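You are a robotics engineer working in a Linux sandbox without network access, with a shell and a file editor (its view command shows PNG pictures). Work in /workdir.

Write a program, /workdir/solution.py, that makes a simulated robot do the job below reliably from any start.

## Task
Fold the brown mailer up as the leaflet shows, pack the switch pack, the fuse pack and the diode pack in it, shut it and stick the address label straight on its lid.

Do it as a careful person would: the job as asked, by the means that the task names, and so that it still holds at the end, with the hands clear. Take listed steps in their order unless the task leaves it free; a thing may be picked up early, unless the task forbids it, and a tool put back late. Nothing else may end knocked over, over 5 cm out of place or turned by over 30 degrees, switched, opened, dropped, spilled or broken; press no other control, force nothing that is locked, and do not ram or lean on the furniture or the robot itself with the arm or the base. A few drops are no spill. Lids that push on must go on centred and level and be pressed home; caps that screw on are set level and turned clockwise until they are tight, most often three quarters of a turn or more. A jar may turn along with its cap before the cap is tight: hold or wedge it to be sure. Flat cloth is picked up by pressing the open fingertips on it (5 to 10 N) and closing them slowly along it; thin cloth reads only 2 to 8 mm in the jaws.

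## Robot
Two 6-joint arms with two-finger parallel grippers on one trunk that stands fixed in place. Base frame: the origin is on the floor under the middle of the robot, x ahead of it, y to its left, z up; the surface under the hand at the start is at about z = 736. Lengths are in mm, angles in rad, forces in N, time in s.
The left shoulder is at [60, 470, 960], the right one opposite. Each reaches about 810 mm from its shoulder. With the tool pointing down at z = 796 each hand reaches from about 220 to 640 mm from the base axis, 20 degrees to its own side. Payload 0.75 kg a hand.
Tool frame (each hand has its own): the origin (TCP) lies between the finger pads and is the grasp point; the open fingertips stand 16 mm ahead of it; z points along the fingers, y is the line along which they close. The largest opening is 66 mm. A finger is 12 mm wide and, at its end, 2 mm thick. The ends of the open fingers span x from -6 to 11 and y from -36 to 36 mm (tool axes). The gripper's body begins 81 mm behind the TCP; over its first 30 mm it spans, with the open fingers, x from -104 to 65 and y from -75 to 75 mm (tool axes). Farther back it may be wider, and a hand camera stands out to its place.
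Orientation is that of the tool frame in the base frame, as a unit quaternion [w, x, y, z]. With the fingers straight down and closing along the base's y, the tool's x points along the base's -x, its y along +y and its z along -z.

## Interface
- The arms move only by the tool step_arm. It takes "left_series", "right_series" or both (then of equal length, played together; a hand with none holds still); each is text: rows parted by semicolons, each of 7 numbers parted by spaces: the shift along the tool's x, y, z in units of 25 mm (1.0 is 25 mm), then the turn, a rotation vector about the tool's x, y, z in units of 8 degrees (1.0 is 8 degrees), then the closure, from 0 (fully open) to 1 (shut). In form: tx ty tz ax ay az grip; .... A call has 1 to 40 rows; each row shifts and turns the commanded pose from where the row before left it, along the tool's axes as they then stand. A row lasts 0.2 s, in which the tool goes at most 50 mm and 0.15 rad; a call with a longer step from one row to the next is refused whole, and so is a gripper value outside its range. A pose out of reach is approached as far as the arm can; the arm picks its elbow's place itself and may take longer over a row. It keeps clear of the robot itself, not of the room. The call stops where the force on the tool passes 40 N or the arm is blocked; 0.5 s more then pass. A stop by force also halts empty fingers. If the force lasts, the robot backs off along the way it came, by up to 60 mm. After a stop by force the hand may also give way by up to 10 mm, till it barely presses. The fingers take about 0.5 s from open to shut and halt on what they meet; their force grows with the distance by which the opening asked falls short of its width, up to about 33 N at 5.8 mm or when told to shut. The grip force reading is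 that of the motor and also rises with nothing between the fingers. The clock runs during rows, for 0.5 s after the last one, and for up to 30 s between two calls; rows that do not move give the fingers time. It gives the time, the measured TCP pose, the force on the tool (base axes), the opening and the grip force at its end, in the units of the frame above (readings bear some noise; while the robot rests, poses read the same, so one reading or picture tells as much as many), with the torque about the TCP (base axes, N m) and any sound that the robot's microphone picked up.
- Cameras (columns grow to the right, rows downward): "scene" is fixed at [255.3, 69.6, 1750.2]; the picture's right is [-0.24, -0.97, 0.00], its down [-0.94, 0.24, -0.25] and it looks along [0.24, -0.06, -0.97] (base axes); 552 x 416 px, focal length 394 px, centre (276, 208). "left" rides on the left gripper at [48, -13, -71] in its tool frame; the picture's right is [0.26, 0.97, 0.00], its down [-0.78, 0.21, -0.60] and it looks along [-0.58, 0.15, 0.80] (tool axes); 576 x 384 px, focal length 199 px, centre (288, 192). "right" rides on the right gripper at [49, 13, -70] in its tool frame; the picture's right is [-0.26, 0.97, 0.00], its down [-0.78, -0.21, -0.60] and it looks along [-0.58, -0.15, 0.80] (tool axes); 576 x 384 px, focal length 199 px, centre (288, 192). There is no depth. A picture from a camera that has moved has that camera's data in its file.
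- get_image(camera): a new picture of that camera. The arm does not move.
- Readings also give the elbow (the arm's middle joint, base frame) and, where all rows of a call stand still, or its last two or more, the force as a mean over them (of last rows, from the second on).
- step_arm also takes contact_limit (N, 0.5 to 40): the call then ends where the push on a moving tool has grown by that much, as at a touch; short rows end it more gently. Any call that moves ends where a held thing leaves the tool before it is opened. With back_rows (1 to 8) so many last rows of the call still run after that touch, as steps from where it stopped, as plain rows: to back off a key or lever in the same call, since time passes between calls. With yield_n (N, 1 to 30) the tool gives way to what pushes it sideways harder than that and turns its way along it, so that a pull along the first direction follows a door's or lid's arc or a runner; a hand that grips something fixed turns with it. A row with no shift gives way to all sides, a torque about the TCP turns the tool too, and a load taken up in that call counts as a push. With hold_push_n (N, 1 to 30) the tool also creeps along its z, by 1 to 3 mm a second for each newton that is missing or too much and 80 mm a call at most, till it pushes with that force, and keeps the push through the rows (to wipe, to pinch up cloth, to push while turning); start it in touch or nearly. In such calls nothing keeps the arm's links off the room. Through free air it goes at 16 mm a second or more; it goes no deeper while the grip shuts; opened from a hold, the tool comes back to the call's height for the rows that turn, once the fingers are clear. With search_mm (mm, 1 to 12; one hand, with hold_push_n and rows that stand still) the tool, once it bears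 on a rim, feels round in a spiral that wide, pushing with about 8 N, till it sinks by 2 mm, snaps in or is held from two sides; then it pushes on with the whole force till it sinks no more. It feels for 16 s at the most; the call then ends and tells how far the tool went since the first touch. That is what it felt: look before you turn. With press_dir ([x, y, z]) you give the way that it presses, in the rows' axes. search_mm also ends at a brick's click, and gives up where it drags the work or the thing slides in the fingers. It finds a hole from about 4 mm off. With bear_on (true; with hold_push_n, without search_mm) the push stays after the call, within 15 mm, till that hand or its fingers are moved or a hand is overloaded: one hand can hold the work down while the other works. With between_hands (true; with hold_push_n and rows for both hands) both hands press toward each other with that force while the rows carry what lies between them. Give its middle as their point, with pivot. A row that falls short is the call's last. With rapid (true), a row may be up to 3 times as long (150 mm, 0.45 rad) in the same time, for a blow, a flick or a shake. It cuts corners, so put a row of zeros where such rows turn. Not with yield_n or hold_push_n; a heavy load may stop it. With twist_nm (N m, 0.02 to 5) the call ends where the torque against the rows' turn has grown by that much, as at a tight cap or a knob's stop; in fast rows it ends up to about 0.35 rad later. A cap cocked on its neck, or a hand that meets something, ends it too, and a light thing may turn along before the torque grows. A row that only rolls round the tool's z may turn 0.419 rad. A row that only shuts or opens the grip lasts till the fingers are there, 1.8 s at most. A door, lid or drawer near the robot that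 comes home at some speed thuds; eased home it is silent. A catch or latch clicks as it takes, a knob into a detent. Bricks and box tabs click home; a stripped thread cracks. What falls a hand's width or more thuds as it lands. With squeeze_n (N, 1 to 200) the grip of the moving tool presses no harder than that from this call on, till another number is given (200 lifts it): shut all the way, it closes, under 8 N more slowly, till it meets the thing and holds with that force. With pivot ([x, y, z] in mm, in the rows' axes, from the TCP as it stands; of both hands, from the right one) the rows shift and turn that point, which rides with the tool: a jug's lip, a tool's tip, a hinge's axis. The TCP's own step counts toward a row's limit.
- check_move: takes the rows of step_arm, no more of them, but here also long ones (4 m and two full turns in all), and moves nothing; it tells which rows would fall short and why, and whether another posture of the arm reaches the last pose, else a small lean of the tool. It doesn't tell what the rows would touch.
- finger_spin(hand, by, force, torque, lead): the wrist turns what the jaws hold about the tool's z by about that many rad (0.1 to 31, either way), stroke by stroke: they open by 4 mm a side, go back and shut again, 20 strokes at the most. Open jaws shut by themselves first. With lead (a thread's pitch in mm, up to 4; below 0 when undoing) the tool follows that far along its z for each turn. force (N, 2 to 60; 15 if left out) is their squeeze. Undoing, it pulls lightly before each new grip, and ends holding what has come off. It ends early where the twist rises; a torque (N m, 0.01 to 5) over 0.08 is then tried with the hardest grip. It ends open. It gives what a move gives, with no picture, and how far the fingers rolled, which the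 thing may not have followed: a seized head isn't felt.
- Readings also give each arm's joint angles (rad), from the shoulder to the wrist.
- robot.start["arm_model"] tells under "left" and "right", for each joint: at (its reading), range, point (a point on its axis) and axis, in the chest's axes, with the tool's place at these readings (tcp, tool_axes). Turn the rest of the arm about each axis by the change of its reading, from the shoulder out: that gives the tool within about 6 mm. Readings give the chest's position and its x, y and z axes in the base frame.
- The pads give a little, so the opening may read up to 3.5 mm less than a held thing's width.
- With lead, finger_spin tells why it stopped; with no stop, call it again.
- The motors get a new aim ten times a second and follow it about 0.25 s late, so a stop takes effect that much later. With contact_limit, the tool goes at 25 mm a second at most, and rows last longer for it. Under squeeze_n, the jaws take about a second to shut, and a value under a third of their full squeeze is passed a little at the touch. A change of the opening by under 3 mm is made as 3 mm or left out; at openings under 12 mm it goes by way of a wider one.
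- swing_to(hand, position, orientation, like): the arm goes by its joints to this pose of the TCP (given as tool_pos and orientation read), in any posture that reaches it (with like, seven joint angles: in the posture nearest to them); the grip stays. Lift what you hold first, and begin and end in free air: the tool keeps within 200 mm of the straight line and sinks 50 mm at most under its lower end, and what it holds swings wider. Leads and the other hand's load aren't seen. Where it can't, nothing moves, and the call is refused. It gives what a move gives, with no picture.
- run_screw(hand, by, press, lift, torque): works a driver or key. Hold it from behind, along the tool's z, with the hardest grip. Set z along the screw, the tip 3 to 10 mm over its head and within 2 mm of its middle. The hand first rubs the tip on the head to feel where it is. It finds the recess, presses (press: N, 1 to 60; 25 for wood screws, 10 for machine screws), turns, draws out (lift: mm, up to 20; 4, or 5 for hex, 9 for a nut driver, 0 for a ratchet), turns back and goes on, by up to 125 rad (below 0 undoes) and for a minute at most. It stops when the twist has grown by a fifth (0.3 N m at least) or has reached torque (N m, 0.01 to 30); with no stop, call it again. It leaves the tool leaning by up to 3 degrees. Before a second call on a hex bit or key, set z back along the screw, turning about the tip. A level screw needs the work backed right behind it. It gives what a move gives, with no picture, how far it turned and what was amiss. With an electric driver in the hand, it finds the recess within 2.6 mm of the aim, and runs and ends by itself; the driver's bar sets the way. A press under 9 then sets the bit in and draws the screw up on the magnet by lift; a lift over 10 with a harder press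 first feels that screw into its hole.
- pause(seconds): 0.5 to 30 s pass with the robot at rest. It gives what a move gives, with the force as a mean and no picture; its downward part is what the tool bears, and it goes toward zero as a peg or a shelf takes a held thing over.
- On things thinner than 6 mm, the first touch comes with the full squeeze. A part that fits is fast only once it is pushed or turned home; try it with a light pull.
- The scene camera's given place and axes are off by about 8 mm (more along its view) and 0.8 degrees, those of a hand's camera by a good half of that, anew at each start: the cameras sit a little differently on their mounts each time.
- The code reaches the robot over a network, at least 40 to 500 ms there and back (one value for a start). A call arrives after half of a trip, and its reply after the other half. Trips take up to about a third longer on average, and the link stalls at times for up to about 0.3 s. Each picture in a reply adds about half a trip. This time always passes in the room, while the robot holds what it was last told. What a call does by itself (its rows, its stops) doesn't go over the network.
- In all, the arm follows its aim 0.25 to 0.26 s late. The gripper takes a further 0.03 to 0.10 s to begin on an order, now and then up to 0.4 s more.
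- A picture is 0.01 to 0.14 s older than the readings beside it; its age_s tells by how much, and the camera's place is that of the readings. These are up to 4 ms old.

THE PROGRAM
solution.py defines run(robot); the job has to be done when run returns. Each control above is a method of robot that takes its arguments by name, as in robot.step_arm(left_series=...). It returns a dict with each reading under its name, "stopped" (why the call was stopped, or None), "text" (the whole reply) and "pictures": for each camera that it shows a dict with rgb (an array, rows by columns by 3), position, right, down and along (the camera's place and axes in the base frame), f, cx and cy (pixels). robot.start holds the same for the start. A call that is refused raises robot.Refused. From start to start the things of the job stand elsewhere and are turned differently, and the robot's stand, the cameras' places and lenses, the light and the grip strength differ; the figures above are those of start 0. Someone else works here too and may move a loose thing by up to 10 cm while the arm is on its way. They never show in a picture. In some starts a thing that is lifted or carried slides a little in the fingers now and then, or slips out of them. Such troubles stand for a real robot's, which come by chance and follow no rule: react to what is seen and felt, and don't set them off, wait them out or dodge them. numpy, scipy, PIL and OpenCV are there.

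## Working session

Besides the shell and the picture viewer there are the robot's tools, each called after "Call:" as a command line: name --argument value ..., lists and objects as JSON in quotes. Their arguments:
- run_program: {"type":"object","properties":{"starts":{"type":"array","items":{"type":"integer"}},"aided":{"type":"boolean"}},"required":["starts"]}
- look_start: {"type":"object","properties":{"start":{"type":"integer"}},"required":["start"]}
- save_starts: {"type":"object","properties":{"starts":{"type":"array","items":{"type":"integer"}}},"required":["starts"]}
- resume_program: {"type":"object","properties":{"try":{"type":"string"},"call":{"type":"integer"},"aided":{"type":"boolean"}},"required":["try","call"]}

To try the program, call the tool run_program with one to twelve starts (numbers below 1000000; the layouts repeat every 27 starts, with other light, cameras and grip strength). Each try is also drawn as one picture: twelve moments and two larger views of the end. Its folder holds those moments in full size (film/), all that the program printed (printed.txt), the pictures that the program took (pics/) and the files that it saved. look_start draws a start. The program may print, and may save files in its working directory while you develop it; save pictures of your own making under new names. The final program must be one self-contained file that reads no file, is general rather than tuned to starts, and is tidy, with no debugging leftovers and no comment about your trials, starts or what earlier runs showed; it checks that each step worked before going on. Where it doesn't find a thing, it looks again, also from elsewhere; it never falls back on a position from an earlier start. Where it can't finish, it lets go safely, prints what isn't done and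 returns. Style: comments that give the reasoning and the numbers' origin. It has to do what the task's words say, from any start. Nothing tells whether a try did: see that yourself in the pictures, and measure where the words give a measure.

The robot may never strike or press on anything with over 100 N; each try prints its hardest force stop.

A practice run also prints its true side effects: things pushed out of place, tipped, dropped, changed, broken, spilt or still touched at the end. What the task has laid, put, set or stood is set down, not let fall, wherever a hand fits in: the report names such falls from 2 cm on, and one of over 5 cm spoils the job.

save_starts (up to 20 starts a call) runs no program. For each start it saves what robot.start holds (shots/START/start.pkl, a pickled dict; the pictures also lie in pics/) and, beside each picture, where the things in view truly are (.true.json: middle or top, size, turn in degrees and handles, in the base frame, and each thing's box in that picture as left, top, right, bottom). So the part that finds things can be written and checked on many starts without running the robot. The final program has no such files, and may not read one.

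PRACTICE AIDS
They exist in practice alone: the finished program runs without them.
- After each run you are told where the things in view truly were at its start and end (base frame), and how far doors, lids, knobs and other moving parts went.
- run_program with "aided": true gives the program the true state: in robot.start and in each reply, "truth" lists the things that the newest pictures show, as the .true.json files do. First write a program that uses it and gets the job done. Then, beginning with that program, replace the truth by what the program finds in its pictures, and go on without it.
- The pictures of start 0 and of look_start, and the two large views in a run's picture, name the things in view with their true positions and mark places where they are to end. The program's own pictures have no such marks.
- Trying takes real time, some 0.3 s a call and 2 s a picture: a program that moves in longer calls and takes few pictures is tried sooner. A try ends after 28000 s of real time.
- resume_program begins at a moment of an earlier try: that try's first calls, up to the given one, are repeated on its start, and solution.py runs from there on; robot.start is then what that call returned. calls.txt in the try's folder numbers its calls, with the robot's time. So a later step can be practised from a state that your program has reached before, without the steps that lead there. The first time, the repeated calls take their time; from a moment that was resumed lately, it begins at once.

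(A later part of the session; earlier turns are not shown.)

```bash
cd /workdir && cat dev/hooks.py dev/aid.py
```

```text
# ---- development hooks (not part of the final program) ----
import pickle, time, os, sys, traceback, json
np.set_printoptions(suppress=True, linewidth=220, precision=1)
SHORT={'bottom':'tip','front wall':'F','back wall':'B','right front ear':'RFe','right back ear':'RBe','left front ear':'LFe','left back ear':'LBe','right outer wall':'Ro','right wall top':'Rt','right inner wall':'Ri','left outer wall':'Lo','left wall top':'Lt','left inner wall':'Li','lid':'lid','right wing':'Rw','left wing':'Lw','tuck':'tuck'}
def tname(n): return 'brown mailer '+{'tuck':'tuck flap','right wing':'right lid wing','left wing':'left lid wing'}.get(n,n)
def astr(A): return ' '.join(f'{SHORT[k]}{v:.0f}' for k,v in A.items() if k in SHORT and abs(v)>1.5)
B=None
class Spy:
    def __init__(s,robot,n=0):
        s.r=robot; s.start=robot.start; s.Refused=robot.Refused; s.n=n; s.truth={}; s.fresh={}; s.f=open('log.txt','w',buffering=1); s.pk=open('log.pkl','wb'); s.t=0; s.t0=time.time(); s.note(robot.start)
        global SPY; SPY=s
    def note(s,r):
        s.fresh={t['name']:t for t in r.get('truth') or []}; s.truth.update(s.fresh); s.t=r.get('time',s.t)
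    def __getattr__(s,k):
        if k.startswith('__'): raise AttributeError(k)
        def call(**kw):
            r=getattr(s.r,k)(**kw); s.n+=1; s.note(r)
            e={a:b for a,b in r.items() if a!='pictures'}; e.update(n=s.n,call=k,camera=kw.get('camera'),cmd=B and {a.name:(a.sent,a.q,a.sense,a.push,a.zero,a.trim,a.foot,a.mount) for a in B.rig.arms},mailer=B and B.mailer and (B.mailer.pose,B.mailer.angles),true=(s.truth.get('brown mailer'),s.angles()))
            pickle.dump(e,s.pk); s.pk.flush()
            if r.get('stopped'): log('STOP',r['stopped'][:150])
            for l in r.get('text','').split('\n'):
                if 'heard' in l or 'short' in l: log('  >>',l[:200])
            return r
        return call
    def angles(s):
        A={n:s.truth[tname(n)]['now'] for n in NAMES if tname(n) in s.truth}; t=s.truth.get('brown mailer',{}).get('tilt',0)
        return dict(A,bottom=t*(t>12))
    def tstr(s):
        m=s.truth.get('brown mailer')
        return (f"M{[int(v) for v in m['centre']]}/{m['yaw']:.0f}/{m['tilt']:.0f} " if m else '')+astr(s.angles())
def log(*a): print(SPY.n,f'{SPY.t:.0f}s',*a,file=SPY.f)
def save(b,tag):
    rig=b.rig
    st=dict(n=SPY.n,truth=SPY.truth,arms=[dict(a.__dict__,load=a.load and (a.load.name,tuple(a.load.grip),a.load.width)) for a in rig.arms],rig={k:v for k,v in rig.__dict__.items() if k not in('robot','left','right','arms')},
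            pose=b.mailer.pose,angles=b.mailer.angles,room=b.room.__dict__,rest={k:v for k,v in b.__dict__.items() if k not in('rig','mailer','room')})
    import gzip; pickle.dump(st,gzip.open(f'state_{SPY.n}.gz','wb',1)); log('SAVED',tag)
def load(b):
    """resume: find the saved state whose readings equal robot.start"""
    import gzip,glob
    me=os.getcwd().split('_')[-1]
    for f in [os.environ['STATE']] if 'STATE' in os.environ else [f for f in open('/workdir/dev/resume.txt').read().split() if f.split('/')[0].split('_')[-1]==me]:
        st=pickle.load(gzip.open(f'/workdir/runs/{f}.gz' if '/' in f else f'/workdir/mock/{f}.gz'))
        if all(norm(np.subtract(st['arms'][0]['reply'][k],SPY.start[k]))<3 for k in('left_tool_pos','right_tool_pos')) and abs(st['arms'][0]['reply']['time']-SPY.start['time'])<10: break
    else: raise SystemExit('no state matches')
    SPY.n=st['n']; SPY.truth={**st['truth'],**SPY.truth}
    for a,d in zip(b.rig.arms,st['arms']): a.habits=np.zeros((2,6)); a.load=None; a.__dict__.update(d); a.load=a.load and Load(a.load[0],Ways(*a.load[1]),a.load[2])
    b.rig.clicks=0; b.rig.squeeze=200; b.delivered=set(); b.rig.__dict__.update(st['rig']); b.mailer=Mailer(st['pose'],st['angles']); b.room=Room.__new__(Room); b.room.__dict__.update(st['room']); b.__dict__.update(st['rest'])
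    if 'things' not in st['rest']: b.things=dict(b.packs,label=b.label); del b.packs,b.label
def ps(p): return f'({p[0,3]:.1f},{p[1,3]:.1f})/{yaw_of(p):.1f}'
def wstr(p):
    w=p.stroke.ways; a=w.axes[p.way]; z=-a[:3,2]; az=heading(z); el=np.degrees(np.arcsin(np.clip(z[2],-1,1))); r=-yaw_of(inverse(leaning(az,el,0))@a)%360
    return f'{p.arm.name[0].upper()}@{w.spot[p.way].round().astype(int).tolist()} az{az:.0f} el{el:.0f} r{r:.0f} f{w.follow[p.way]}'.replace(', ',',')
def tipm(b,arm,finger=0,gap=OPEN): return apply(inverse(b.mailer.pose)@arm.tool(),fingertip(finger,gap))
def fm(b,arm): return rotate(inverse(b.mailer.pose),arm.reading('wrist_force')).round()
def trace(cls,name,show):
    f=getattr(cls,name)
    def g(self,*a,**k):
        r=f(self,*a,**k); t=show(self,r,*a,**k)
        if t: log(name,t)
        return r
    setattr(cls,name,g)
_view=Rig.view
def _aided_view(self,arm=None):
    v=_view(self,arm)
    if B.mailer is not None: B.mailer=B.mailer.bent({k:v*(abs(v)>7) for k,v in SPY.angles().items()})
    return v
Rig.view=_aided_view
LAST=[0]; OUT=[{}]
def show_look(b,r,*a):
    t=SPY.tstr().replace(', ',',')
    if t!=LAST[0] and not any(x.push.any() for x in b.rig.arms): LAST[0]=t; return f'{ps(b.mailer.pose)} {t}'
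trace(Bench,'look',show_look)
trace(Handler,'drag',lambda b,r,parts,track:ps(track[-1]))
trace(Handler,'engage',lambda b,r,*a,**k:' '.join(map(wstr,r)))
def begin(robot,cls):
    global B
    if robot.start['time']>1:
        B=b=cls.__new__(cls); b.rig=Rig.__new__(Rig); b.rig.robot=Spy(robot); b.rig.left,b.rig.right=b.rig.arms=[Arm.__new__(Arm) for _ in range(2)]; load(b)
    else:
        B=b=cls(Spy(robot))
        b.rig.move(*[Path(a).through(joint_line(a.q,PARKED)) for a in b.rig.arms])
        log('scatter',b.calibrate(),ps(b.mailer.pose),b.rig.table_z,SPY.tstr()); save(b,'cal')
    return b
def run(robot):
    try: main(robot)
    except Exception: log(' < '.join(f'{f.name}:{f.lineno}' for f in traceback.extract_tb(sys.exc_info()[2])[::-1]),repr(sys.exc_info()[1]))
    raise SystemExit('test')
trace(Handler,'tow',lambda b,r,parts,track:wstr(parts[0])+ps(track[-1]))
def steps(b,STEPS,tries=2):
    for i,(t,tog,out,done) in enumerate(STEPS):
      for k in range(tries+1):
        if done(b.mailer.angles): break
        if k==tries: return
        def later():
            s=b.shape.bent(out)
            for t,_,o,_ in STEPS[i+1:]: yield t(s); s=s.bent(o)
        OUT[0]=out; task=t(b.shape); log('step',i,[len(k.ways.cost) for k in task.strokes])
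        try:
            parts=b.engage(task,later(),tog)
            save(b,''); b.perform(parts,task.lift); b.look(*[p.arm for p in parts]); save(b,'')
        except Setback as e: log('SETBACK',i,e); b.recover()
    log('DONE')
def fine(name,rows=8):
    """log the true angles every few rows of this method"""
    f=getattr(Handler,name)
    def g(b,*a,**k):
        global CALL_ROWS
        CALL_ROWS=rows; take=Rig.take; seen=[SPY.angles()]; o=[]
        def t(s,r):
            take(s,r); A=SPY.angles(); d={n:v for n,v in A.items() if abs(v-seen[0].get(n,0))>2.5}
            if d: seen[0].update(d); m=SPY.truth['brown mailer']; o.append(' '.join(f'{SHORT[k]}{v:.0f}' for k,v in d.items())+(f" T{m['tilt']:.0f}" if m['tilt']>1.5 else ''))
        Rig.take=t
        try: return f(b,*a,**k)
        finally:
            CALL_ROWS=40; Rig.take=take
            if o: log(name,'|'.join(o))
    setattr(Handler,name,g)
```

```bash
cd /workdir && python3 - <<'E'
import pickle,glob
for r in sorted(glob.glob('runs/0[789]*')):
    try: h=open(r+'/log.pkl','rb')
    except: continue
    prev=None
    while True:
        try: e=pickle.load(h)
        except Exception: break
        if e.get('heard'):
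            A=e['true'][1]; P=prev['true'][1]
            f=lambda A:[round(A[k]) for k in ('front wall','back wall','right outer wall','right wall top','right inner wall','left outer wall','left wall top','left inner wall')]
            print(r[5:],e['n'],e['heard'],f(P),f(A))
        prev=e
E
```

```text
081_start8 409 click [82, 85, 90, 79, 100, 0, 0, 0] [82, 85, 90, 79, 101, 0, 0, 0]
085_start8 323 click [83, 87, 90, 71, 109, 0, 0, 0] [83, 87, 90, 86, 95, 0, 0, 0]
085_start8 434 click [87, 90, 90, 91, 88, 90, 71, 110] [87, 90, 90, 91, 88, 90, 83, 97]
```

View /workdir/runs/096_start0/film.png

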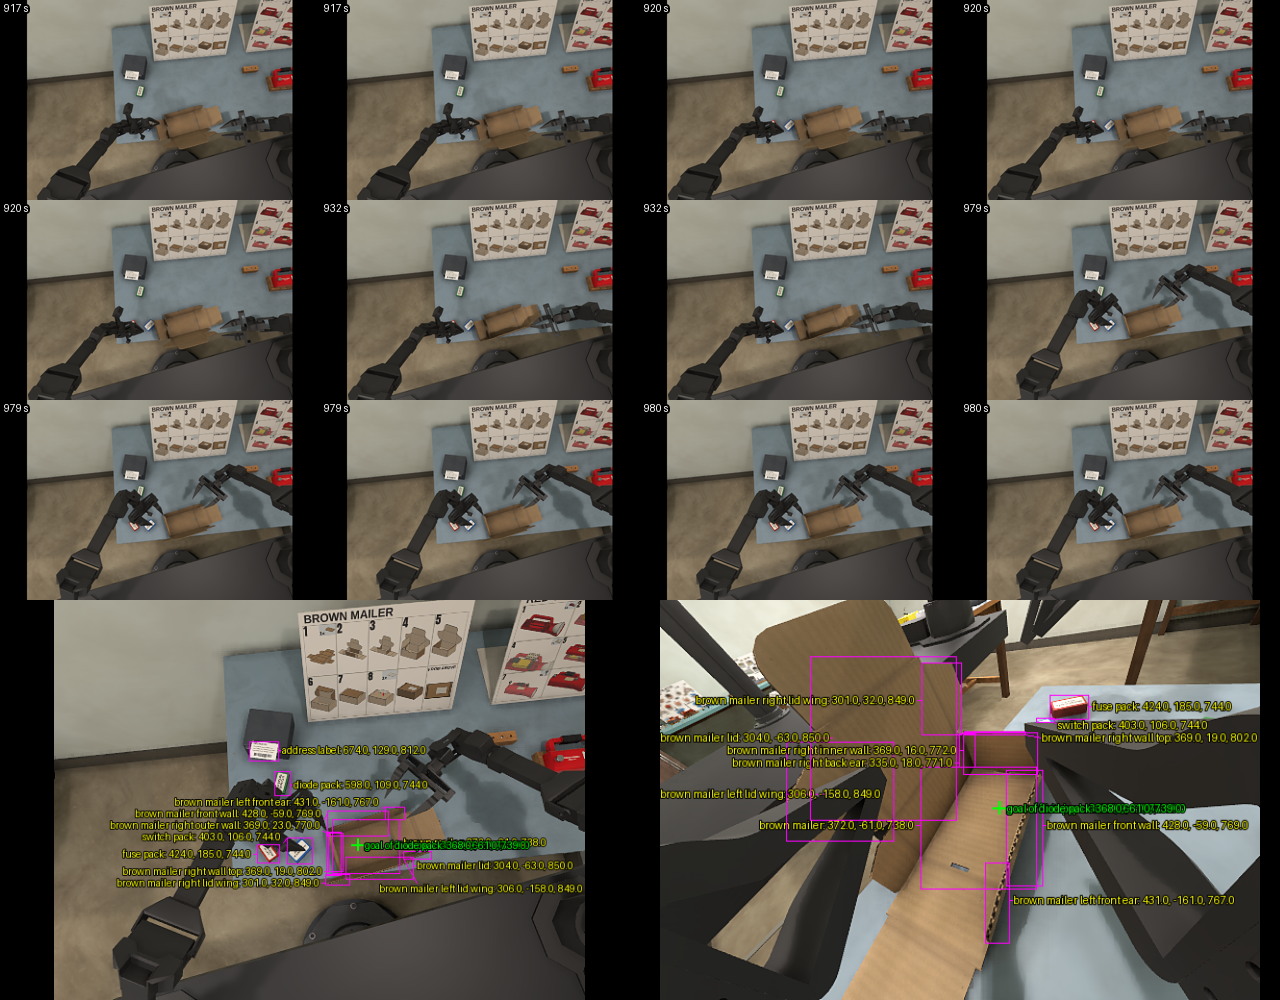

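```bash
cd /workdir && ls runs/096_start0/ && cat src/60_bench.py && sed -n 1,94p src/35_arms.py
```

```text
calls.txt
film
film.png
log.pkl
log.txt
pics
printed.txt
solution.py
state_471.gz
state_475.gz
state_512.gz
# ---------------------------------------------------------------------------
# The bench: knowing where things are, and getting about among them
# ---------------------------------------------------------------------------

# With these joints a hand hangs in front of its shoulder, out of the scene camera's way.
PARKED = np.array([0.0, -0.09, 1.78, 0.0, 1.45, 0.0])
# How large the errors in Arm.set_errors are expected to be, from the robot's description.
ERROR_SIZES = np.repeat([0.03, 0.03, 0.008, 4.0, 0.005, 3.0], 3)


class Bench:
    def __init__(self, robot):
        self.rig = Rig(robot)
        self.random = np.random.default_rng(0)
        self.mailer = self.room = None
        self.things = {}  # the poses of the label and the packs, as long as they lie about
        self.delivered = set()

    @property
    def shape(self):
        return self.mailer.at(np.eye(4))

    # Getting about

    def clearance(self, arm, joints, gap, other_balls):
        balls = arm.balls(joints, gap)
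        nearest = np.minimum(self.mailer.distance(balls[..., :3]), balls[..., 2] - self.rig.table_z)
        return np.min([(nearest - balls[..., 3]).min(-1), self.room.clearance(balls),
                       balls_apart(balls, other_balls), 3 * trunk_gap(arm.shoulder, arm.tool(joints))], 0)

    def route(self, arm, goal, gap, other_balls, wanted=30.0):
        """Joints that lead to the goal and keep clear of everything, or None.  Detours
        lift the arm at the shoulder near either end and, failing that, stray at random."""
        lift = -np.eye(6)[1]
        detours = [[]] + [[arm.q + a * lift, goal + b * lift] for a, b in
                          sorted(itertools.product((0.0, 0.12, 0.3, 0.55), repeat=2), key=sum)[1:]]
        stray = self.random.normal(size=(120, 3, 6)) * [0.2, 0.1, 0.25, 0.2, 0.2, 0.2]
        detours += [[arm.q + a + 0.15 * lift, (arm.q + goal) / 2 + b + 0.5 * lift, goal + c + 0.15 * lift]
                    for a, b, c in stray]
        best = (np.inf, None)
        for detour in detours:
            stops = [arm.q, *(np.clip(q, JOINT_LOW, JOINT_HIGH) for q in detour), goal]
            joints = np.concatenate([[arm.q]] + [joint_line(a, b) for a, b in zip(stops, stops[1:])])
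            fine = ndimage.zoom(joints, (3, 1), order=1, mode='nearest')
            clear = np.min([self.clearance(arm, fine, g, other_balls) for g in {arm.gap, gap}], 0)
            # Near its ends the route cannot be much clearer than they are.
            way = np.r_[0, np.cumsum(norm(np.diff(arm.tool(fine)[:, :3, 3], axis=0)))]
            needed = np.minimum(wanted, np.minimum(clear[0] + 0.15 * way, clear[-1] + 0.15 * (way[-1] - way)))
            lack = (needed - clear).max()
            if lack < best[0] and clear.min() > min(6, clear[0] - 2, clear[-1] - 2):
                best = (lack, joints[1:])
                if lack < 3:
                    break
        return best[1]

    def travel(self, goals, wanted=30.0):
        """Bring one or both arms to their goals, each given as (joints, opening)."""
        goals = {arm: (q, arm.gap if arm.load else gap) for arm, (q, gap) in goals.items()}
        for order in itertools.permutations(goals):
            standing = {arm: arm.balls(arm.q, arm.gap) for arm in self.rig.arms}
            paths = []
            for arm in order:
                joints = self.route(arm, *goals[arm], standing[self.rig.other(arm)], wanted)
                if joints is None:
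                    break
                standing[arm] = arm.balls(*goals[arm])
                arm.trim = np.zeros(6)  # it belonged to the old posture
                paths.append(Path(arm).through(joints, goals[arm][1], NO_PUSH).wait())
            else:
                steps = np.arange(max(len(path.rows) for path in paths))
                swept = [path.arm.balls(np.array([row.q for row in path.rows]).take(steps, 0, mode='clip'), OPEN)
                         for path in paths]
                for together in [paths] if balls_apart(swept[0], swept[-1]).min() > 25 else zip(paths):
                    self.rig.move(*together)
                for path in paths:
                    if len(path.rows) > 4:
                        path.arm.learn()
                return
        raise Setback('there is no clear way for the arms')

    def park(self, *arms):
        self.travel({arm: (PARKED, OPEN) for arm in arms or self.rig.arms})

    def viewpoints(self, arm, target, distances, clear=40.0, elevations=(40, 88)):
        """Random postures in which the hand's camera has the target in the part
        of its picture that the fingers leave free."""
        count = 1500
        axes = leaning(*self.random.uniform([0, elevations[0], 0], [360, elevations[1], 360], (count, 3)).T)
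        aim = turn(X, self.random.uniform(-25, -5, count)) @ turn(Y, self.random.uniform(-15, 15, count))
        camera = shift(target) @ axes @ shift(np.outer(self.random.uniform(*distances, count), -Z)) @ aim
        joints = arm.solve(camera @ inverse(arm.mount))
        joints = joints[(joint_margin(joints) > 0.1) & (abs(joints[:, 3]) < 1.6)]
        other = self.rig.other(arm)
        return joints[self.clearance(arm, joints, OPEN, other.balls(other.q, other.gap)) > clear]

    # Finding things

    def survey(self, view):
        """Find the packs, the label and the obstacles in a scene picture taken with the arms parked."""
        self.things = {name: spot_loose(view, name, self.rig.table_z)[1] for name in LOOKS}
        self.room = Room(view, self.mailer, self.things)

    def calibrate(self):
        """The flat blank is a target of known shape.  Pictures of it from many postures
        give each arm's errors, the table's height and the scene camera's true pose."""
        rig = self.rig
        scene = rig.view()
        score, self.mailer = search(scene, Mailer(shift([450, -130, rig.table_z])), 300, range(0, 360, 4))
        if score < 0.6:
            raise Setback('the blank is not in sight')
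        self.survey(scene)
        sightings = {arm: self.sight_blank(arm) for arm in rig.arms}

        def misfit(x):
            rows = [x[4:]]
            for arm, errors in zip(rig.arms, x[4:].reshape(2, -1)):
                arm.set_errors(errors * ERROR_SIZES)
                readings, cameras, weights = sightings[arm]
                off = twist_of(inverse(lying(*x[:4]) @ cameras) @ arm.tool(readings + arm.zero) @ arm.mount)
                rows.append(np.einsum('nij,nj->ni', weights, off).ravel())
            return np.concatenate(rows)

        first = np.r_[self.mailer.pose[:3, 3], yaw_of(self.mailer.pose), np.zeros(2 * len(ERROR_SIZES))]
        best = optimize.least_squares(misfit, first, loss='soft_l1', f_scale=2.0).x
        scatter = np.sqrt(np.mean(misfit(best) ** 2))
        for arm in rig.arms:
            arm.q = arm.joints()
        rig.table_z, self.mailer = best[2], Mailer(lying(*best[:4]))
        scene = rig.view()
        self.locate_camera(scene, 40)
        rig.scene_pose = scene.pose = self.mailer.pose @ scene.pose
        self.survey(scene)
        return scatter

    def locate_camera(self, view, spread):
        """Give the view its pose in the flat blank's frame."""
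        _, seen = search(view, self.mailer, spread, yaw_of(self.mailer.pose) + np.arange(-10, 11, 2))
        view.pose = inverse(seen.pose) @ view.pose
        return fit_camera(view, Mailer())

    def sight_blank(self, arm, count=11):
        """Joint readings, camera poses in the blank's frame and their weights, from postures far apart."""
        postures = np.concatenate([self.viewpoints(arm, apply(self.mailer.pose, [x, y, 0]), (170, 330), 70, (30, 88))
                                   for x, y in ((0, 0), (0, 140), (-80, 40), (80, 40))])
        chosen = [arm.q]
        for _ in range(count):
            apart = norm((postures[:, None] - chosen) * [3, 3, 3, 1.2, 1.5, 0.6]).min(1)
            chosen.append(postures[apart.argmax()])
        sightings, chosen = [], chosen[1:]
        while chosen:
            self.travel({arm: (chosen.pop(np.argmin(norm(np.array(chosen) - arm.q))), OPEN)}, wanted=60)
            view = self.rig.view(arm)
            information, fitting = self.locate_camera(view, 70)
            if fitting > 70:
                # The encoders' steps alone leave 1.5 mrad and 0.4 mm.
                doubt = np.linalg.inv(information) + np.diag(np.repeat([0.0015, 0.4], 3) ** 2)
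                sightings.append((arm.joints() - arm.zero, view.pose, np.linalg.cholesky(np.linalg.inv(doubt)).T))
        self.park(arm)
        if len(sightings) < 6:
            raise Setback(f'the {arm.name} camera saw too little of the blank')
        return tuple(map(np.array, zip(*sightings)))

    def look(self, *arms):
        """Bring the mailer's pose up to date from the scene camera and these arms' cameras."""
        for arm in self.rig.arms:
            arm.foot = arm.usual_foot
        views = [self.rig.view(arm) for arm in (None, *arms)]
        _, found = search(views[0], self.mailer, 130, yaw_of(self.mailer.pose) + np.arange(-30, 31, 3))
        if norm(found.pose[:3, 3] - self.mailer.pose[:3, 3]) > 8 or abs(yaw_of(inverse(found.pose) @ self.mailer.pose)) > 4:
            self.mailer = found
        self.mailer, _ = fit_mailer(views[:1], self.mailer, (5, 3, 2))
        self.mailer, fitting = fit_mailer(views, self.mailer)
        # What is left of an arm's errors in this posture shows in how far its camera had to give.
        for arm, view in zip(arms, views[1:]):
            arm.foot = view.pose @ inverse(arm.tool() @ arm.mount) @ arm.foot
        return fitting

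    def inspect(self, names):
        """Look at these panels with both hands' cameras, from the nearest postures that show them well."""
        target = np.concatenate([self.mailer.corners(name) for name in names]).mean(0)
        for arm in sorted(self.rig.arms, key=lambda arm: -norm(arm.tool()[:3, 3] - target)):
            postures = self.viewpoints(arm, target, (190, 290), 60, (35, 70))
            if len(postures) and not arm.load:
                self.travel({arm: (postures[norm(postures - arm.q).argmin()], OPEN)})
        self.look(*self.rig.arms)
# ---------------------------------------------------------------------------
# Driving the arms
# ---------------------------------------------------------------------------

# The servos are springs (N m per rad): to push, a joint is sent past its place.
STIFFNESS = np.array([170.0, 250.0, 230.0, 70.0, 150.0, 25.0])
# The weights of upper arm, forearm and hand: the joint that carries each, its place along the link, and N.
WEIGHTS = (1, 200, 7.8), (2, 170, 7.4), (5, 80, 8.8)
# A joint sags under its load, and friction, which grows with the load, leaves it short of its command.
SAG = np.array([2, 3, 2, 2, 2, 2]) / 1000  # rad per N m
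FRICTION = np.array([2.5, 2, 2, 2.5, 4.5, 2.5]) / 1000  # rad
LOAD_FRICTION = np.array([1.9, 2.1, 1.4, 1.9, 1.9, 1.9]) / 1000  # rad per N m
MOTOR_LOW = np.array([-3.0, -1.7, 0.1, -3.04, 0.15, -3.04])
MOTOR_HIGH = np.array([3.0, 1.405, 2.88, 3.04, 2.19, 3.04])
ROW_SECONDS, ROW_SHIFT, ROW_TURN, CALL_ROWS = 0.2, 49.0, 0.147, 40
NO_PUSH = np.zeros(3)

# One step of a path: joints, opening of the fingers, force that the tip exerts.
Row = namedtuple('Row', 'q gap push')
# What a hand carries, how it holds it, and how wide that is between the fingers.
Load = namedtuple('Load', 'name grip width')
FULL_SQUEEZE = 200


class Arm:
    """One arm.  Its joint angles are the true ones: the readings plus their calibrated errors."""

    def __init__(self, name, reply):
        self.name, self.shoulder, self.reply = name, SHOULDER[name], reply
        self.nominal_mount = inverse(self.reported()) @ camera_pose(reply['pictures'][name])
        self.set_errors(np.zeros(18))
        self.sent = self.reported()
        self.habits = np.zeros((2, 6))  # this arm's own extra sag and friction, as shares of the usual friction
        self.load = None
        self.restart()

    def set_errors(self, errors):
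        """Errors of the joints' zeros, of the camera's mount and of the arm's foot, six each."""
        self.zero = errors[:6]
        self.mount = self.nominal_mount @ nudge(errors[6:12])
        self.foot = self.usual_foot = shift(self.shoulder) @ nudge(errors[12:]) @ shift(-self.shoulder)

    def restart(self):
        """Go on from the measured pose."""
        self.q, self.sense, self.trim, self.push = self.joints(), np.zeros(6), np.zeros(6), NO_PUSH
        self.gap = float(np.clip(self.reading('gripper_width'), 0, OPEN))

    def reading(self, key):
        return np.array(self.reply[f'{self.name}_{key}'], float)

    def reported(self):
        axes = Rotation.from_quat(np.roll(self.reading('orientation'), -1))
        return pose_of(axes.as_matrix(), self.reading('tool_pos'))

    def joints(self):
        return backward(self.shoulder, self.reported()) + self.zero

    def tool(self, q=None):
        """The tool's true pose, at the measured joints unless others are given."""
        return self.foot @ forward(self.shoulder, self.joints() if q is None else q)

    def solve(self, tool):
        return backward(self.shoulder, inverse(self.foot) @ tool)

    def balls(self, q, gap, which=slice(None)):
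        frames = link_frames(self.shoulder, q)
        return np.concatenate([moved_balls(self.foot @ frames[-1], hand_balls(gap)[which]),
                               moved_balls(self.foot @ frames[2], FOREARM_BALLS)], -2)

    def torques(self, link, point, force):
        """What a force at this point of a link (6: the tool) does to the joints, in N m."""
        frames = np.array(link_frames(self.shoulder, self.q))
        moments = np.cross(apply(frames[link], point) - frames[:6, :3, 3], force) / 1000
        return dot(rotate(frames[:6], JOINT_AXES), moments) * (np.arange(6) <= link)

    def command(self, row):
        """The pose to ask for so that the arm ends up at the row's joints with the row's push."""
        self.sense = np.clip(self.sense + (row.q - self.q) / 0.001, -1, 1)
        self.q, self.gap, self.push = row
        load = sum(self.torques(link, place * Z, -weight * Z) for link, place, weight in WEIGHTS)
        effort = self.torques(6, TIP, row.push)
        # Pressing down takes the arm's weight off the joints, and with it most of their friction.
        self.friction, rubbing = (FRICTION + LOAD_FRICTION * abs(net) for net in (load, load - effort))
        lead = (self.friction * self.habits[0] - SAG * load + rubbing * self.sense * (1 + self.habits[1])
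                + effort / STIFFNESS + self.trim)
        return forward(self.shoulder, np.clip(row.q - self.zero + lead, MOTOR_LOW, MOTOR_HIGH))

    def learn(self):
        """After a long move through free air: adapt to how far it missed."""
        miss = np.clip((self.q - self.joints()) / self.friction, -1, 1)
        self.habits += 0.1 * np.array([miss, miss * self.sense])


class Path:
```

```bash
cd /workdir && cat dev/ed.py; grep -n "TIP_X\|FINGER_TAPER\|TIP_Z" src/30*.py; sed -n '/^def hand_balls/,/^$/p' src/30*.py; python3 - <<'E'
exec(open('dev/ed.py').read())
sub('55','''def pressing(shape, spots, variants=(), push=-18 * Z):
    """The shut fingertips come down on one of these spots (in the mailer's frame)."""
    def keys_for(shape, ways):
        on = Key(touching(ways.axes, 1, 0, ways.spot, -Z), 0, shape, speed=12, push=push, wait=0.2)
        return [backed_off(on, 20, 25), backed_off(on, 0, 6), on]

    ways = all_ways(spots, ALL_ROUND[::2], (43, 54, 68), (90, 135, 180, 225, 270))
    return Stroke(shape, ways, keys_for, variants)
''','''def pressing(shape, spots, variants=(), push=-18 * Z):
    """The shut fingertips come down on one of these spots (in the mailer's frame)."""
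    def keys_for(shape, ways):
        on = Key(touching(ways.axes, 1, 0, ways.spot, -Z), 0, shape, speed=12, push=push, wait=0.2)
        return [backed_off(on, 20, 25), backed_off(on, 0, 6), on]

    return Stroke(shape, all_ways(spots, ALL_ROUND[::2], (43, 54, 68), UPPER_ROLLS), keys_for, variants)


def bearing_down(shape, name, force):
    """The shut fingers lie across the hinge at the top of this panel and press it down."""
    def keys_for(shape, ways):
        tool = touching(ways.axes, 1, 0, apply(shape.frame[name], ways.spot) + (MID + 10 * FINGER_TAPER) * Z, -Z) @ shift(10 * Z)
        on = Key(tool, 0, shape, speed=12, push=-force * Z, wait=1.0)
        return [backed_off(on, 20, 25), backed_off(on, 0, 7), on._replace(push=on.push / 2), on, backed_off(on, 0, 7), backed_off(on, 20, 25)]

    azimuths = heading(PANELS[name].outward) + np.arange(-45, 46, 15)
    return Stroke(shape, all_ways(spots_on(name, 0, (-15, 0, 15), MID), azimuths, (14, 22, 30), UPPER_ROLLS), keys_for)
''')
sub('55',"ALL_ROUND = np.arange(0, 360, 15)\n","ALL_ROUND = np.arange(0, 360, 15)\nUPPER_ROLLS = (90, 135, 180, 225, 270)\n")
sub('70',"UPPER_ROLLS = (90, 135, 180, 225, 270)\n\n\n","")
sub('70','''def fold_wing(''','''def press_side(shape, side):
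    """Ears on walls that lean outward prop a side's top up, so that its tabs stay short of home."""
    return Task([bearing_down(shape, f'{side} inner wall', 22)])


def fold_wing(''')
sub('90',"def tray_steps():","def tray_steps(latched):")
sub('90','''partial(Mailer.locked, side=side))
''','''partial(Mailer.locked, side=side))
        yield Step(f'press the {side} side home', partial(press_side, side=side), rolled, lambda shape, side=side: side in latched)
''')
sub('90','''        yield Step(f'roll the {side} side in', partial(roll_side, side=side),
                   dict.fromkeys((outer, top, inner, back, front, 'back wall', 'front wall'), 90), ''','''        rolled = dict.fromkeys((outer, top, inner, back, front, 'back wall', 'front wall'), 90)
        yield Step(f'roll the {side} side in', partial(roll_side, side=side), rolled, ''')
sub('90',"*tray_steps(),","*tray_steps(self.latched),")
sub('90','''        self.perform(parts, task.lift)
''','''        clicks = self.rig.clicks
        try:
            self.perform(parts, task.lift)
        finally:
            self.latched |= {side for side in SIDES if f'{side} inner wall' in step.outcome and self.rig.clicks > clicks}
''')
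sub('60',"        self.delivered = set()\n","        self.delivered = set()\n        self.latched = set()  # the sides whose tabs have clicked home\n")
sub('dev/hooks.py',"b.delivered=set();","b.delivered=set(); b.latched=set();")
E
./go.sh x_one 096_start0/state_512
```

```text
def sub(f,a,b):
    import glob
    f=glob.glob(f'/workdir/src/{f}*.py')[0] if f[0].isdigit() else '/workdir/'+f
    s=open(f).read(); assert s.count(a)==1,(f,a,s.count(a)); open(f,'w').write(s.replace(a,b))
18:TIP_Z, TIP_X = 15.5, (-1.0, 8.5)
19:TIP = np.array([np.mean(TIP_X), 0.0, TIP_Z])
20:FINGER_TAPER = 0.38  # how much thicker a finger gets per mm from its tip
68:        balls += [(x, side * (gap / 2 + 0.95 * r), TIP_Z - back, r) for side in (-1, 1)
69:                  for x in (TIP_X[0] - 0.4 * back + r, TIP_X[1] + 0.24 * back - r)]
def hand_balls(gap):
    """Balls (x, y, z, radius in the tool frame) that fill the hand at this opening."""
    balls = []
    for back in (3, 8, 15, 24, 36, 52, 70):  # each finger is a wedge that widens from its tip
        r = min(1 + 0.21 * back, 14)
        balls += [(x, side * (gap / 2 + 0.95 * r), TIP_Z - back, r) for side in (-1, 1)
                  for x in (TIP_X[0] - 0.4 * back + r, TIP_X[1] + 0.24 * back - r)]
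    balls += [(x, y, -90, 15) for x in (-10, 10) for y in (-63, 63)]  # the ends of the fingers' rail
    balls += [(0, y, -95, 24) for y in (-36, 36)]
    balls += [(52, 0, -84, 19), (-80, 0, -112, 32)]  # the two cameras
    balls += [(-4, 0, -112, 38), (0, 0, -158, 36), (0, 0, -HAND, 42)]  # motors and wrist
    return np.array(balls, float)

513 985s engage L@[153,-15,2] az-45 el30 r180 f0
524 1005s FOLD 512 press right side home @513 -> 
```

Call:
resume_program --try "096_start0" --call 512 --aided true

```text
start 0: the program crashed; ended at 1011 s after 19 calls; force stops 0; side effects: none; picture: runs/100_start0/film.png
truly, at the start (base frame, mm): brown mailer middle [406.0, -111.0, 738.0], turned -129.0 degrees; switch pack middle [404.0, 105.0, 744.0], turned 122.0 degrees; brown mailer inside top [410.0, -113.0, 739.0], turned -129.0 degrees; fuse pack middle [424.0, 185.0, 744.0], turned -158.0 degrees; diode pack middle [598.0, 109.0, 744.0], turned -28.0 degrees; address label middle [674.0, 129.0, 812.0], turned -113.0 degrees; brown mailer right front ear middle [279.0, -139.0, 738.0], turned to -0.0 degrees (shut 90.0, open 0.0); brown mailer front wall middle [342.0, -59.0, 738.0], turned to 0.0 degrees (shut 90.0, open 0.0); brown mailer right outer wall middle [334.0, -200.0, 738.0], turned to -0.0 degrees (shut 90.0, open 0.0); brown mailer right wall top middle [312.0, -228.0, 738.0], turned to -0.0 degrees (shut 90.0, open 0.0); brown mailer left front ear middle [407.0, 20.0, 738.0], turned to -0.0 degrees (shut 90.0, open 0.0); brown mailer right inner wall middle [291.0, -254.0, 738.0], turned to -0.0 degrees (shut 90.0, open 0.0); brown mailer right back ear middle [405.0, -242.0, 738.0], turned to 0.0 degrees (shut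 90.0, open 0.0); brown mailer back wall middle [471.0, -163.0, 738.0], turned to -0.0 degrees (shut 90.0, open 0.0); brown mailer left outer wall middle [479.0, -21.0, 738.0], turned to -0.0 degrees (shut 90.0, open 0.0); brown mailer left wall top middle [501.0, 6.0, 738.0], turned to -0.0 degrees (shut 90.0, open 0.0)
truly, at the end (base frame, mm): brown mailer middle [372.0, -61.0, 738.0], turned 92.0 degrees; switch pack middle [403.0, 106.0, 744.0], turned 121.0 degrees; brown mailer inside top [368.0, -61.0, 739.0], turned 92.0 degrees; fuse pack middle [424.0, 185.0, 744.0], turned -158.0 degrees; diode pack middle [598.0, 109.0, 744.0], turned -28.0 degrees; address label middle [674.0, 129.0, 812.0], turned -113.0 degrees; brown mailer tuck flap middle [314.0, -63.0, 928.0], turned to 0.0 degrees (shut 90.0, open 0.0); brown mailer left lid wing middle [319.0, -158.0, 851.0], turned to -1.4 degrees (shut 90.0, open 0.0); brown mailer lid middle [316.0, -63.0, 851.0], turned to 0.2 degrees (shut 90.0, open 0.0); brown mailer left front ear middle [428.0, -162.0, 768.0], turned to -1.3 degrees (shut 90.0, open 0.0); brown mailer right lid wing middle [313.0, 32.0, 851.0], turned to 0.6 degrees (shut 90.0, open 0.0); brown mailer right wall top middle [369.0, 19.0, 801.0], turned to 84.3 degrees (shut 90.0, open 0.0); brown mailer front wall middle [424.0, -59.0, 769.0], turned to 88.0 degrees (shut 90.0, open 0.0); brown mailer right front ear middle [399.0, 20.0, 769.0], turned to 89.4 degrees (shut 90.0, open 0.0); brown mailer left back ear middle [322.0, -165.0, 768.0], turned to -1.1 degrees (shut 90.0, open 0.0); brown mailer right outer wall middle [369.0, 23.0, 770.0], turned to 89.6 degrees (shut 90.0, open 0.0)
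truly, parts that move: brown mailer right front ear turns from 90 (shut) to 0 (open) degrees: -0 at the start, -0 to 104.4 on the way, 89.4 at the end; brown mailer front wall turns from 90 (shut) to 0 (open) degrees: 0 at the start, 0 to 88 on the way, 88 at the end; brown mailer right outer wall turns from 90 (shut) to 0 (open) degrees: -0 at the start, -0 to 91.3 on the way, 89.6 at the end; brown mailer right wall top turns from 90 (shut) to 0 (open) degrees: -0 at the start, -0 to 84.3 on the way, 84.3 at the end; brown mailer left front ear turns from 90 (shut) to 0 (open) degrees: -0 at the start, -1.3 to -0 on the way, -1.3 at the end; brown mailer right inner wall turns from 90 (shut) to 0 (open) degrees: -0 at the start, -0 to 111.1 on the way, 95.1 at the end; brown mailer right back ear turns from 90 (shut) to 0 (open) degrees: 0 at the start, 0 to 97.8 on the way, 89.4 at the end; brown mailer back wall turns from 90 (shut) to 0 (open) degrees: -0 at the start, -0 to 87.9 on the way, 87.9 at the end
test
```

```bash
cd /workdir && cat runs/100*/log.txt | cut -c1-250; python3 dev/tr4.py 100_start0 513 540 | cut -c1-200
```

```text
512 980s SAVED 
515 987s look (371.1,-60.5)/91.8 M[372,-61,738]/92/0 F82 B82 RBe90 RFe90 Ro90 Rt72 Ri107
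515 987s engage L@[153,-15,2] az-45 el30 r180 f0
515 987s SAVED 
524 1001s   >> heard: click
526 1004s perform Rt76 Ri103|Rt82 Ri97|F88 B88
531 1010s look (369.9,-58.4)/92.0 M[372,-61,738]/92/0 F88 B88 RBe89 RFe89 Ro90 Rt84 Ri95
531 1010s FOLD 512 press right side home @515 -> F88 B88 Rt84 Ri95
531 1010s SAVED 
513 M-3,-2,2/0/0 l 80,-20,103 e-1,-1,-3 f11,16,3 w0
516 M-1,-1,2/0/0 l 80,-20,104 e-2,-1,-2 f12,16,2 w0
517 M-1,-1,2/0/0 l 66,-6,79 e-3,1,0 f-3,-4,4 w0
518 M-1,-1,2/0/0 l 67,-7,80 e-2,1,2 f-14,-17,-7 w0
519 M-1,-1,2/0/0 l 72,-6,75 e3,1,-3 f-2,-2,3 w0
520 M-1,-1,2/0/0 l 70,-7,77 e0,0,-1 f13,16,4 w0
521 M-1,-1,2/0/0 l 70,-5,68 e1,2,-3 f13,14,12 w0 Rt75 Ri104
522 M-1,-1,2/0/0 l 70,-5,68 e1,2,-3 f12,13,12 w0
523 M-1,-1,2/0/0 l 70,-6,68 e0,2,0 f4,2,12 w0
524 M-1,-1,2/0/0 l 70,-6,67 e-12,14,-36 f4,6,19 w0 Rt82 Ri97
525 M-1,-1,2/0/0 l 81,-19,105 e-1,1,2 f1,2,-6 w0 F88 B88 Rt84 Ri95
526 M-1,-1,2/0/0 l 81,-18,105 e-1,1,2 f1,2,-6 w0
527 M-1,-1,2/0/0 l 81,-19,105 e-1,1,2 f0,1,-6 w0 r -68,-37,187 e-1,-2,-1 f-9,12,0 w66
528 M-1,-1,2/0/0 l 180,-65,172 e1,-2,3 f-11,-18,-3 w65 r -68,-37,187 e-1,-2,-1 f-9,12,-2 w66
```

```bash
cd /workdir
N=40 ./go.sh x_job 094_start1/state_51
```

```text
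60 137s drag (420.0,-240.0)/-70.0
68 157s drag (400.0,-220.0)/-40.0
77 179s drag (420.0,-240.0)/0.0
78 183s engage R@[-50,-114,1] az-78 el0 r90 f66 L@[-60,78,3] az90 el43 r135 f0
90 220s FOLD 51 tip blank up D D D @78 -> 
91 227s engage R@[28,-94,2] az-90 el0 r90 f0
102 266s FOLD 90 fold front wall @91 -> 
107 283s tow R@[55,-94,2] az-90 el0 r90 f0(380.0,-160.0)/-10.0
108 288s engage L@[25,200,0] az105 el15 r270 f20 R@[140,-25,3] az-60 el43 r90 f0
120 334s FOLD 102 fold back wall t @108 -> 
125 354s tow R@[-55,-94,2] az-90 el0 r90 f0(340.0,-20.0)/90.0
126 361s engage L@[118,69,0] az-0 el50 r315 f25 R@[-62,-94,2] az-90 el0 r270 f0
138 396s FOLD 120 fold right back ear t @126 -> 
139 399s engage L@[195,-30,0] az-0 el0 r270 f0.25 R@[-20,-94,2] az-90 el0 r270 f0
153 429s FOLD 138 crease right wall top @139 -> 
154 433s engage L@[114,-104,0] az-0 el66 r240 f0 R@[-62,-94,2] az-90 el0 r270 f0
166 463s FOLD 153 fold right front ear @154 -> 
167 471s engage L@[146,-16,0] az-16 el0 r90 f0 R@[-50,-94,2] az-90 el0 r270 f0
181 499s FOLD 166 set right side up @167 -> 
186 516s tow R@[-55,-94,2] az-90 el0 r90 f0(320.0,-20.0)/110.0
187 524s engage L@[146,16,0] az-24 el0 r270 f0 R@[-102,177,2] az168 el0 r90 f0
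199 559s FOLD 181 roll right side in t @187 -> 
200 564s engage L@[153,-15,2] az-45 el30 r180 f0
211 584s FOLD 199 press right side home @200 -> 
212 588s engage L@[153,-15,2] az-45 el30 r180 f0
223 608s FOLD 211 press right side home @212 -> 
224 612s engage L@[153,-15,2] az-45 el30 r180 f0
235 632s FOLD 223 press right side home @224 -> 
236 636s engage L@[153,-15,2] az-45 el30 r180 f0
247 655s FOLD 235 press right side home @236 -> 
248 659s engage L@[153,-15,2] az-45 el30 r180 f0
259 679s FOLD 247 press right side home @248 -> 
260 683s engage L@[153,-15,2] az-45 el30 r180 f0
271 703s FOLD 259 press right side home @260 -> 
271 703s work:2359 < main:2514 < run:2456 GiveUp('6 tries to press the right side home have failed')
```

```bash
cd /workdir && cat dev/mock.py | cut -c1-260
```

```text
"""dry run of solution.py from a saved state, without physics or pictures: python3 dev/mock.py [state]"""
import sys,os,gzip,pickle; sys.path.insert(0,'/workdir')
os.makedirs('/tmp/mock',exist_ok=True); os.chdir('/tmp/mock')
import solution as S, numpy as np
f=sys.argv[1] if len(sys.argv)>1 else open('/workdir/dev/resume.txt').read().split()[0]
st=pickle.load(gzip.open(f'/workdir/runs/{f}.gz' if '/' in f else f'/workdir/mock/{f}.gz'))
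d='/tmp/mock/'+f.replace('/','_'); os.makedirs(d,exist_ok=True); os.chdir(d)
os.environ['STATE']=f
class R:
    start=st['arms'][0]['reply']; Refused=KeyError
def move(self,*paths,**k):
    for p in paths:
        if p.rows:
            for r in p.rows: p.arm.command(r)
    S.SPY.t+=.2*max([len(p.rows) for p in paths],default=0)+1; S.SPY.n+=1
S.Rig.move=move; S.Rig.settle=lambda *a,**k:None; S.Rig.pause=lambda *a:None; S.Arm.joints=lambda s:s.q
S.Bench.look=lambda s,*a,**k:None; S.Rig.view=lambda *a:None; S.spot_closely=lambda v,n,c,g,*a:(1,g); S.Arm.reading=lambda s,k:np.array(s.gap if 'grip' in k else [0,0,0.]); S.MOCK=True; S.save=lambda *a:None
try: S.run(R)
except SystemExit: pass
print(open('log.txt').read(),end='')
```

```bash
cd /workdir && sed -i 's/S.SPY.n+=1$/S.SPY.n+=1; self.clicks+=1/' dev/mock.py && N=60 ./go.sh x_job 094_start1/state_51 | grep -v -e engage -e ' tow ' -e ' drag ' | tail -22
```

```text
199 559s FOLD 181 roll right side in t @187 -> 
212 602s FOLD 199 fold left back ear @200 -> 
227 639s FOLD 212 crease left wall top @213 -> 
240 676s FOLD 227 fold left front ear @228 -> 
255 718s FOLD 240 roll left side in @241 -> 
266 750s pick_up switch pack L@[7,0,-7] az180 el71 r0 f0 w32.0
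276 768s find switch pack (-28.0,4.0)/90.0 [75,-177,8]/2/0
276 768s DELIVER 255 switch pack t @267
287 805s pick_up fuse pack R@[-7,0,-7] az180 el75 r0 f0 w24.0
297 824s find fuse pack (-5.0,4.0)/90.0 [84,-139,8]/-12/0
297 824s DELIVER 276 fuse pack t @288
308 856s pick_up diode pack L@[14,0,-7] az180 el67 r0 f0 w28.0
318 878s find diode pack (34.0,4.0)/90.0 [-125,-207,8]/54/0
318 878s DELIVER 297 diode pack t @309
336 936s FOLD 318 fold right wing t @324 -> 
349 980s FOLD 336 fold left wing @337 -> 
365 1030s FOLD 349 crease tuck flap t @355 -> 
378 1063s FOLD 365 shut lid @366 -> 
384 1083s pick_up label L@[-8,-12,66] az-135 el13 r270 f0 w0.0
396 1122s find label (18.0,2.0)/-0.0 [-238,-178,75]/83/0
406 1157s DELIVER 378 label @397
407 1161s DONE 71s real
```

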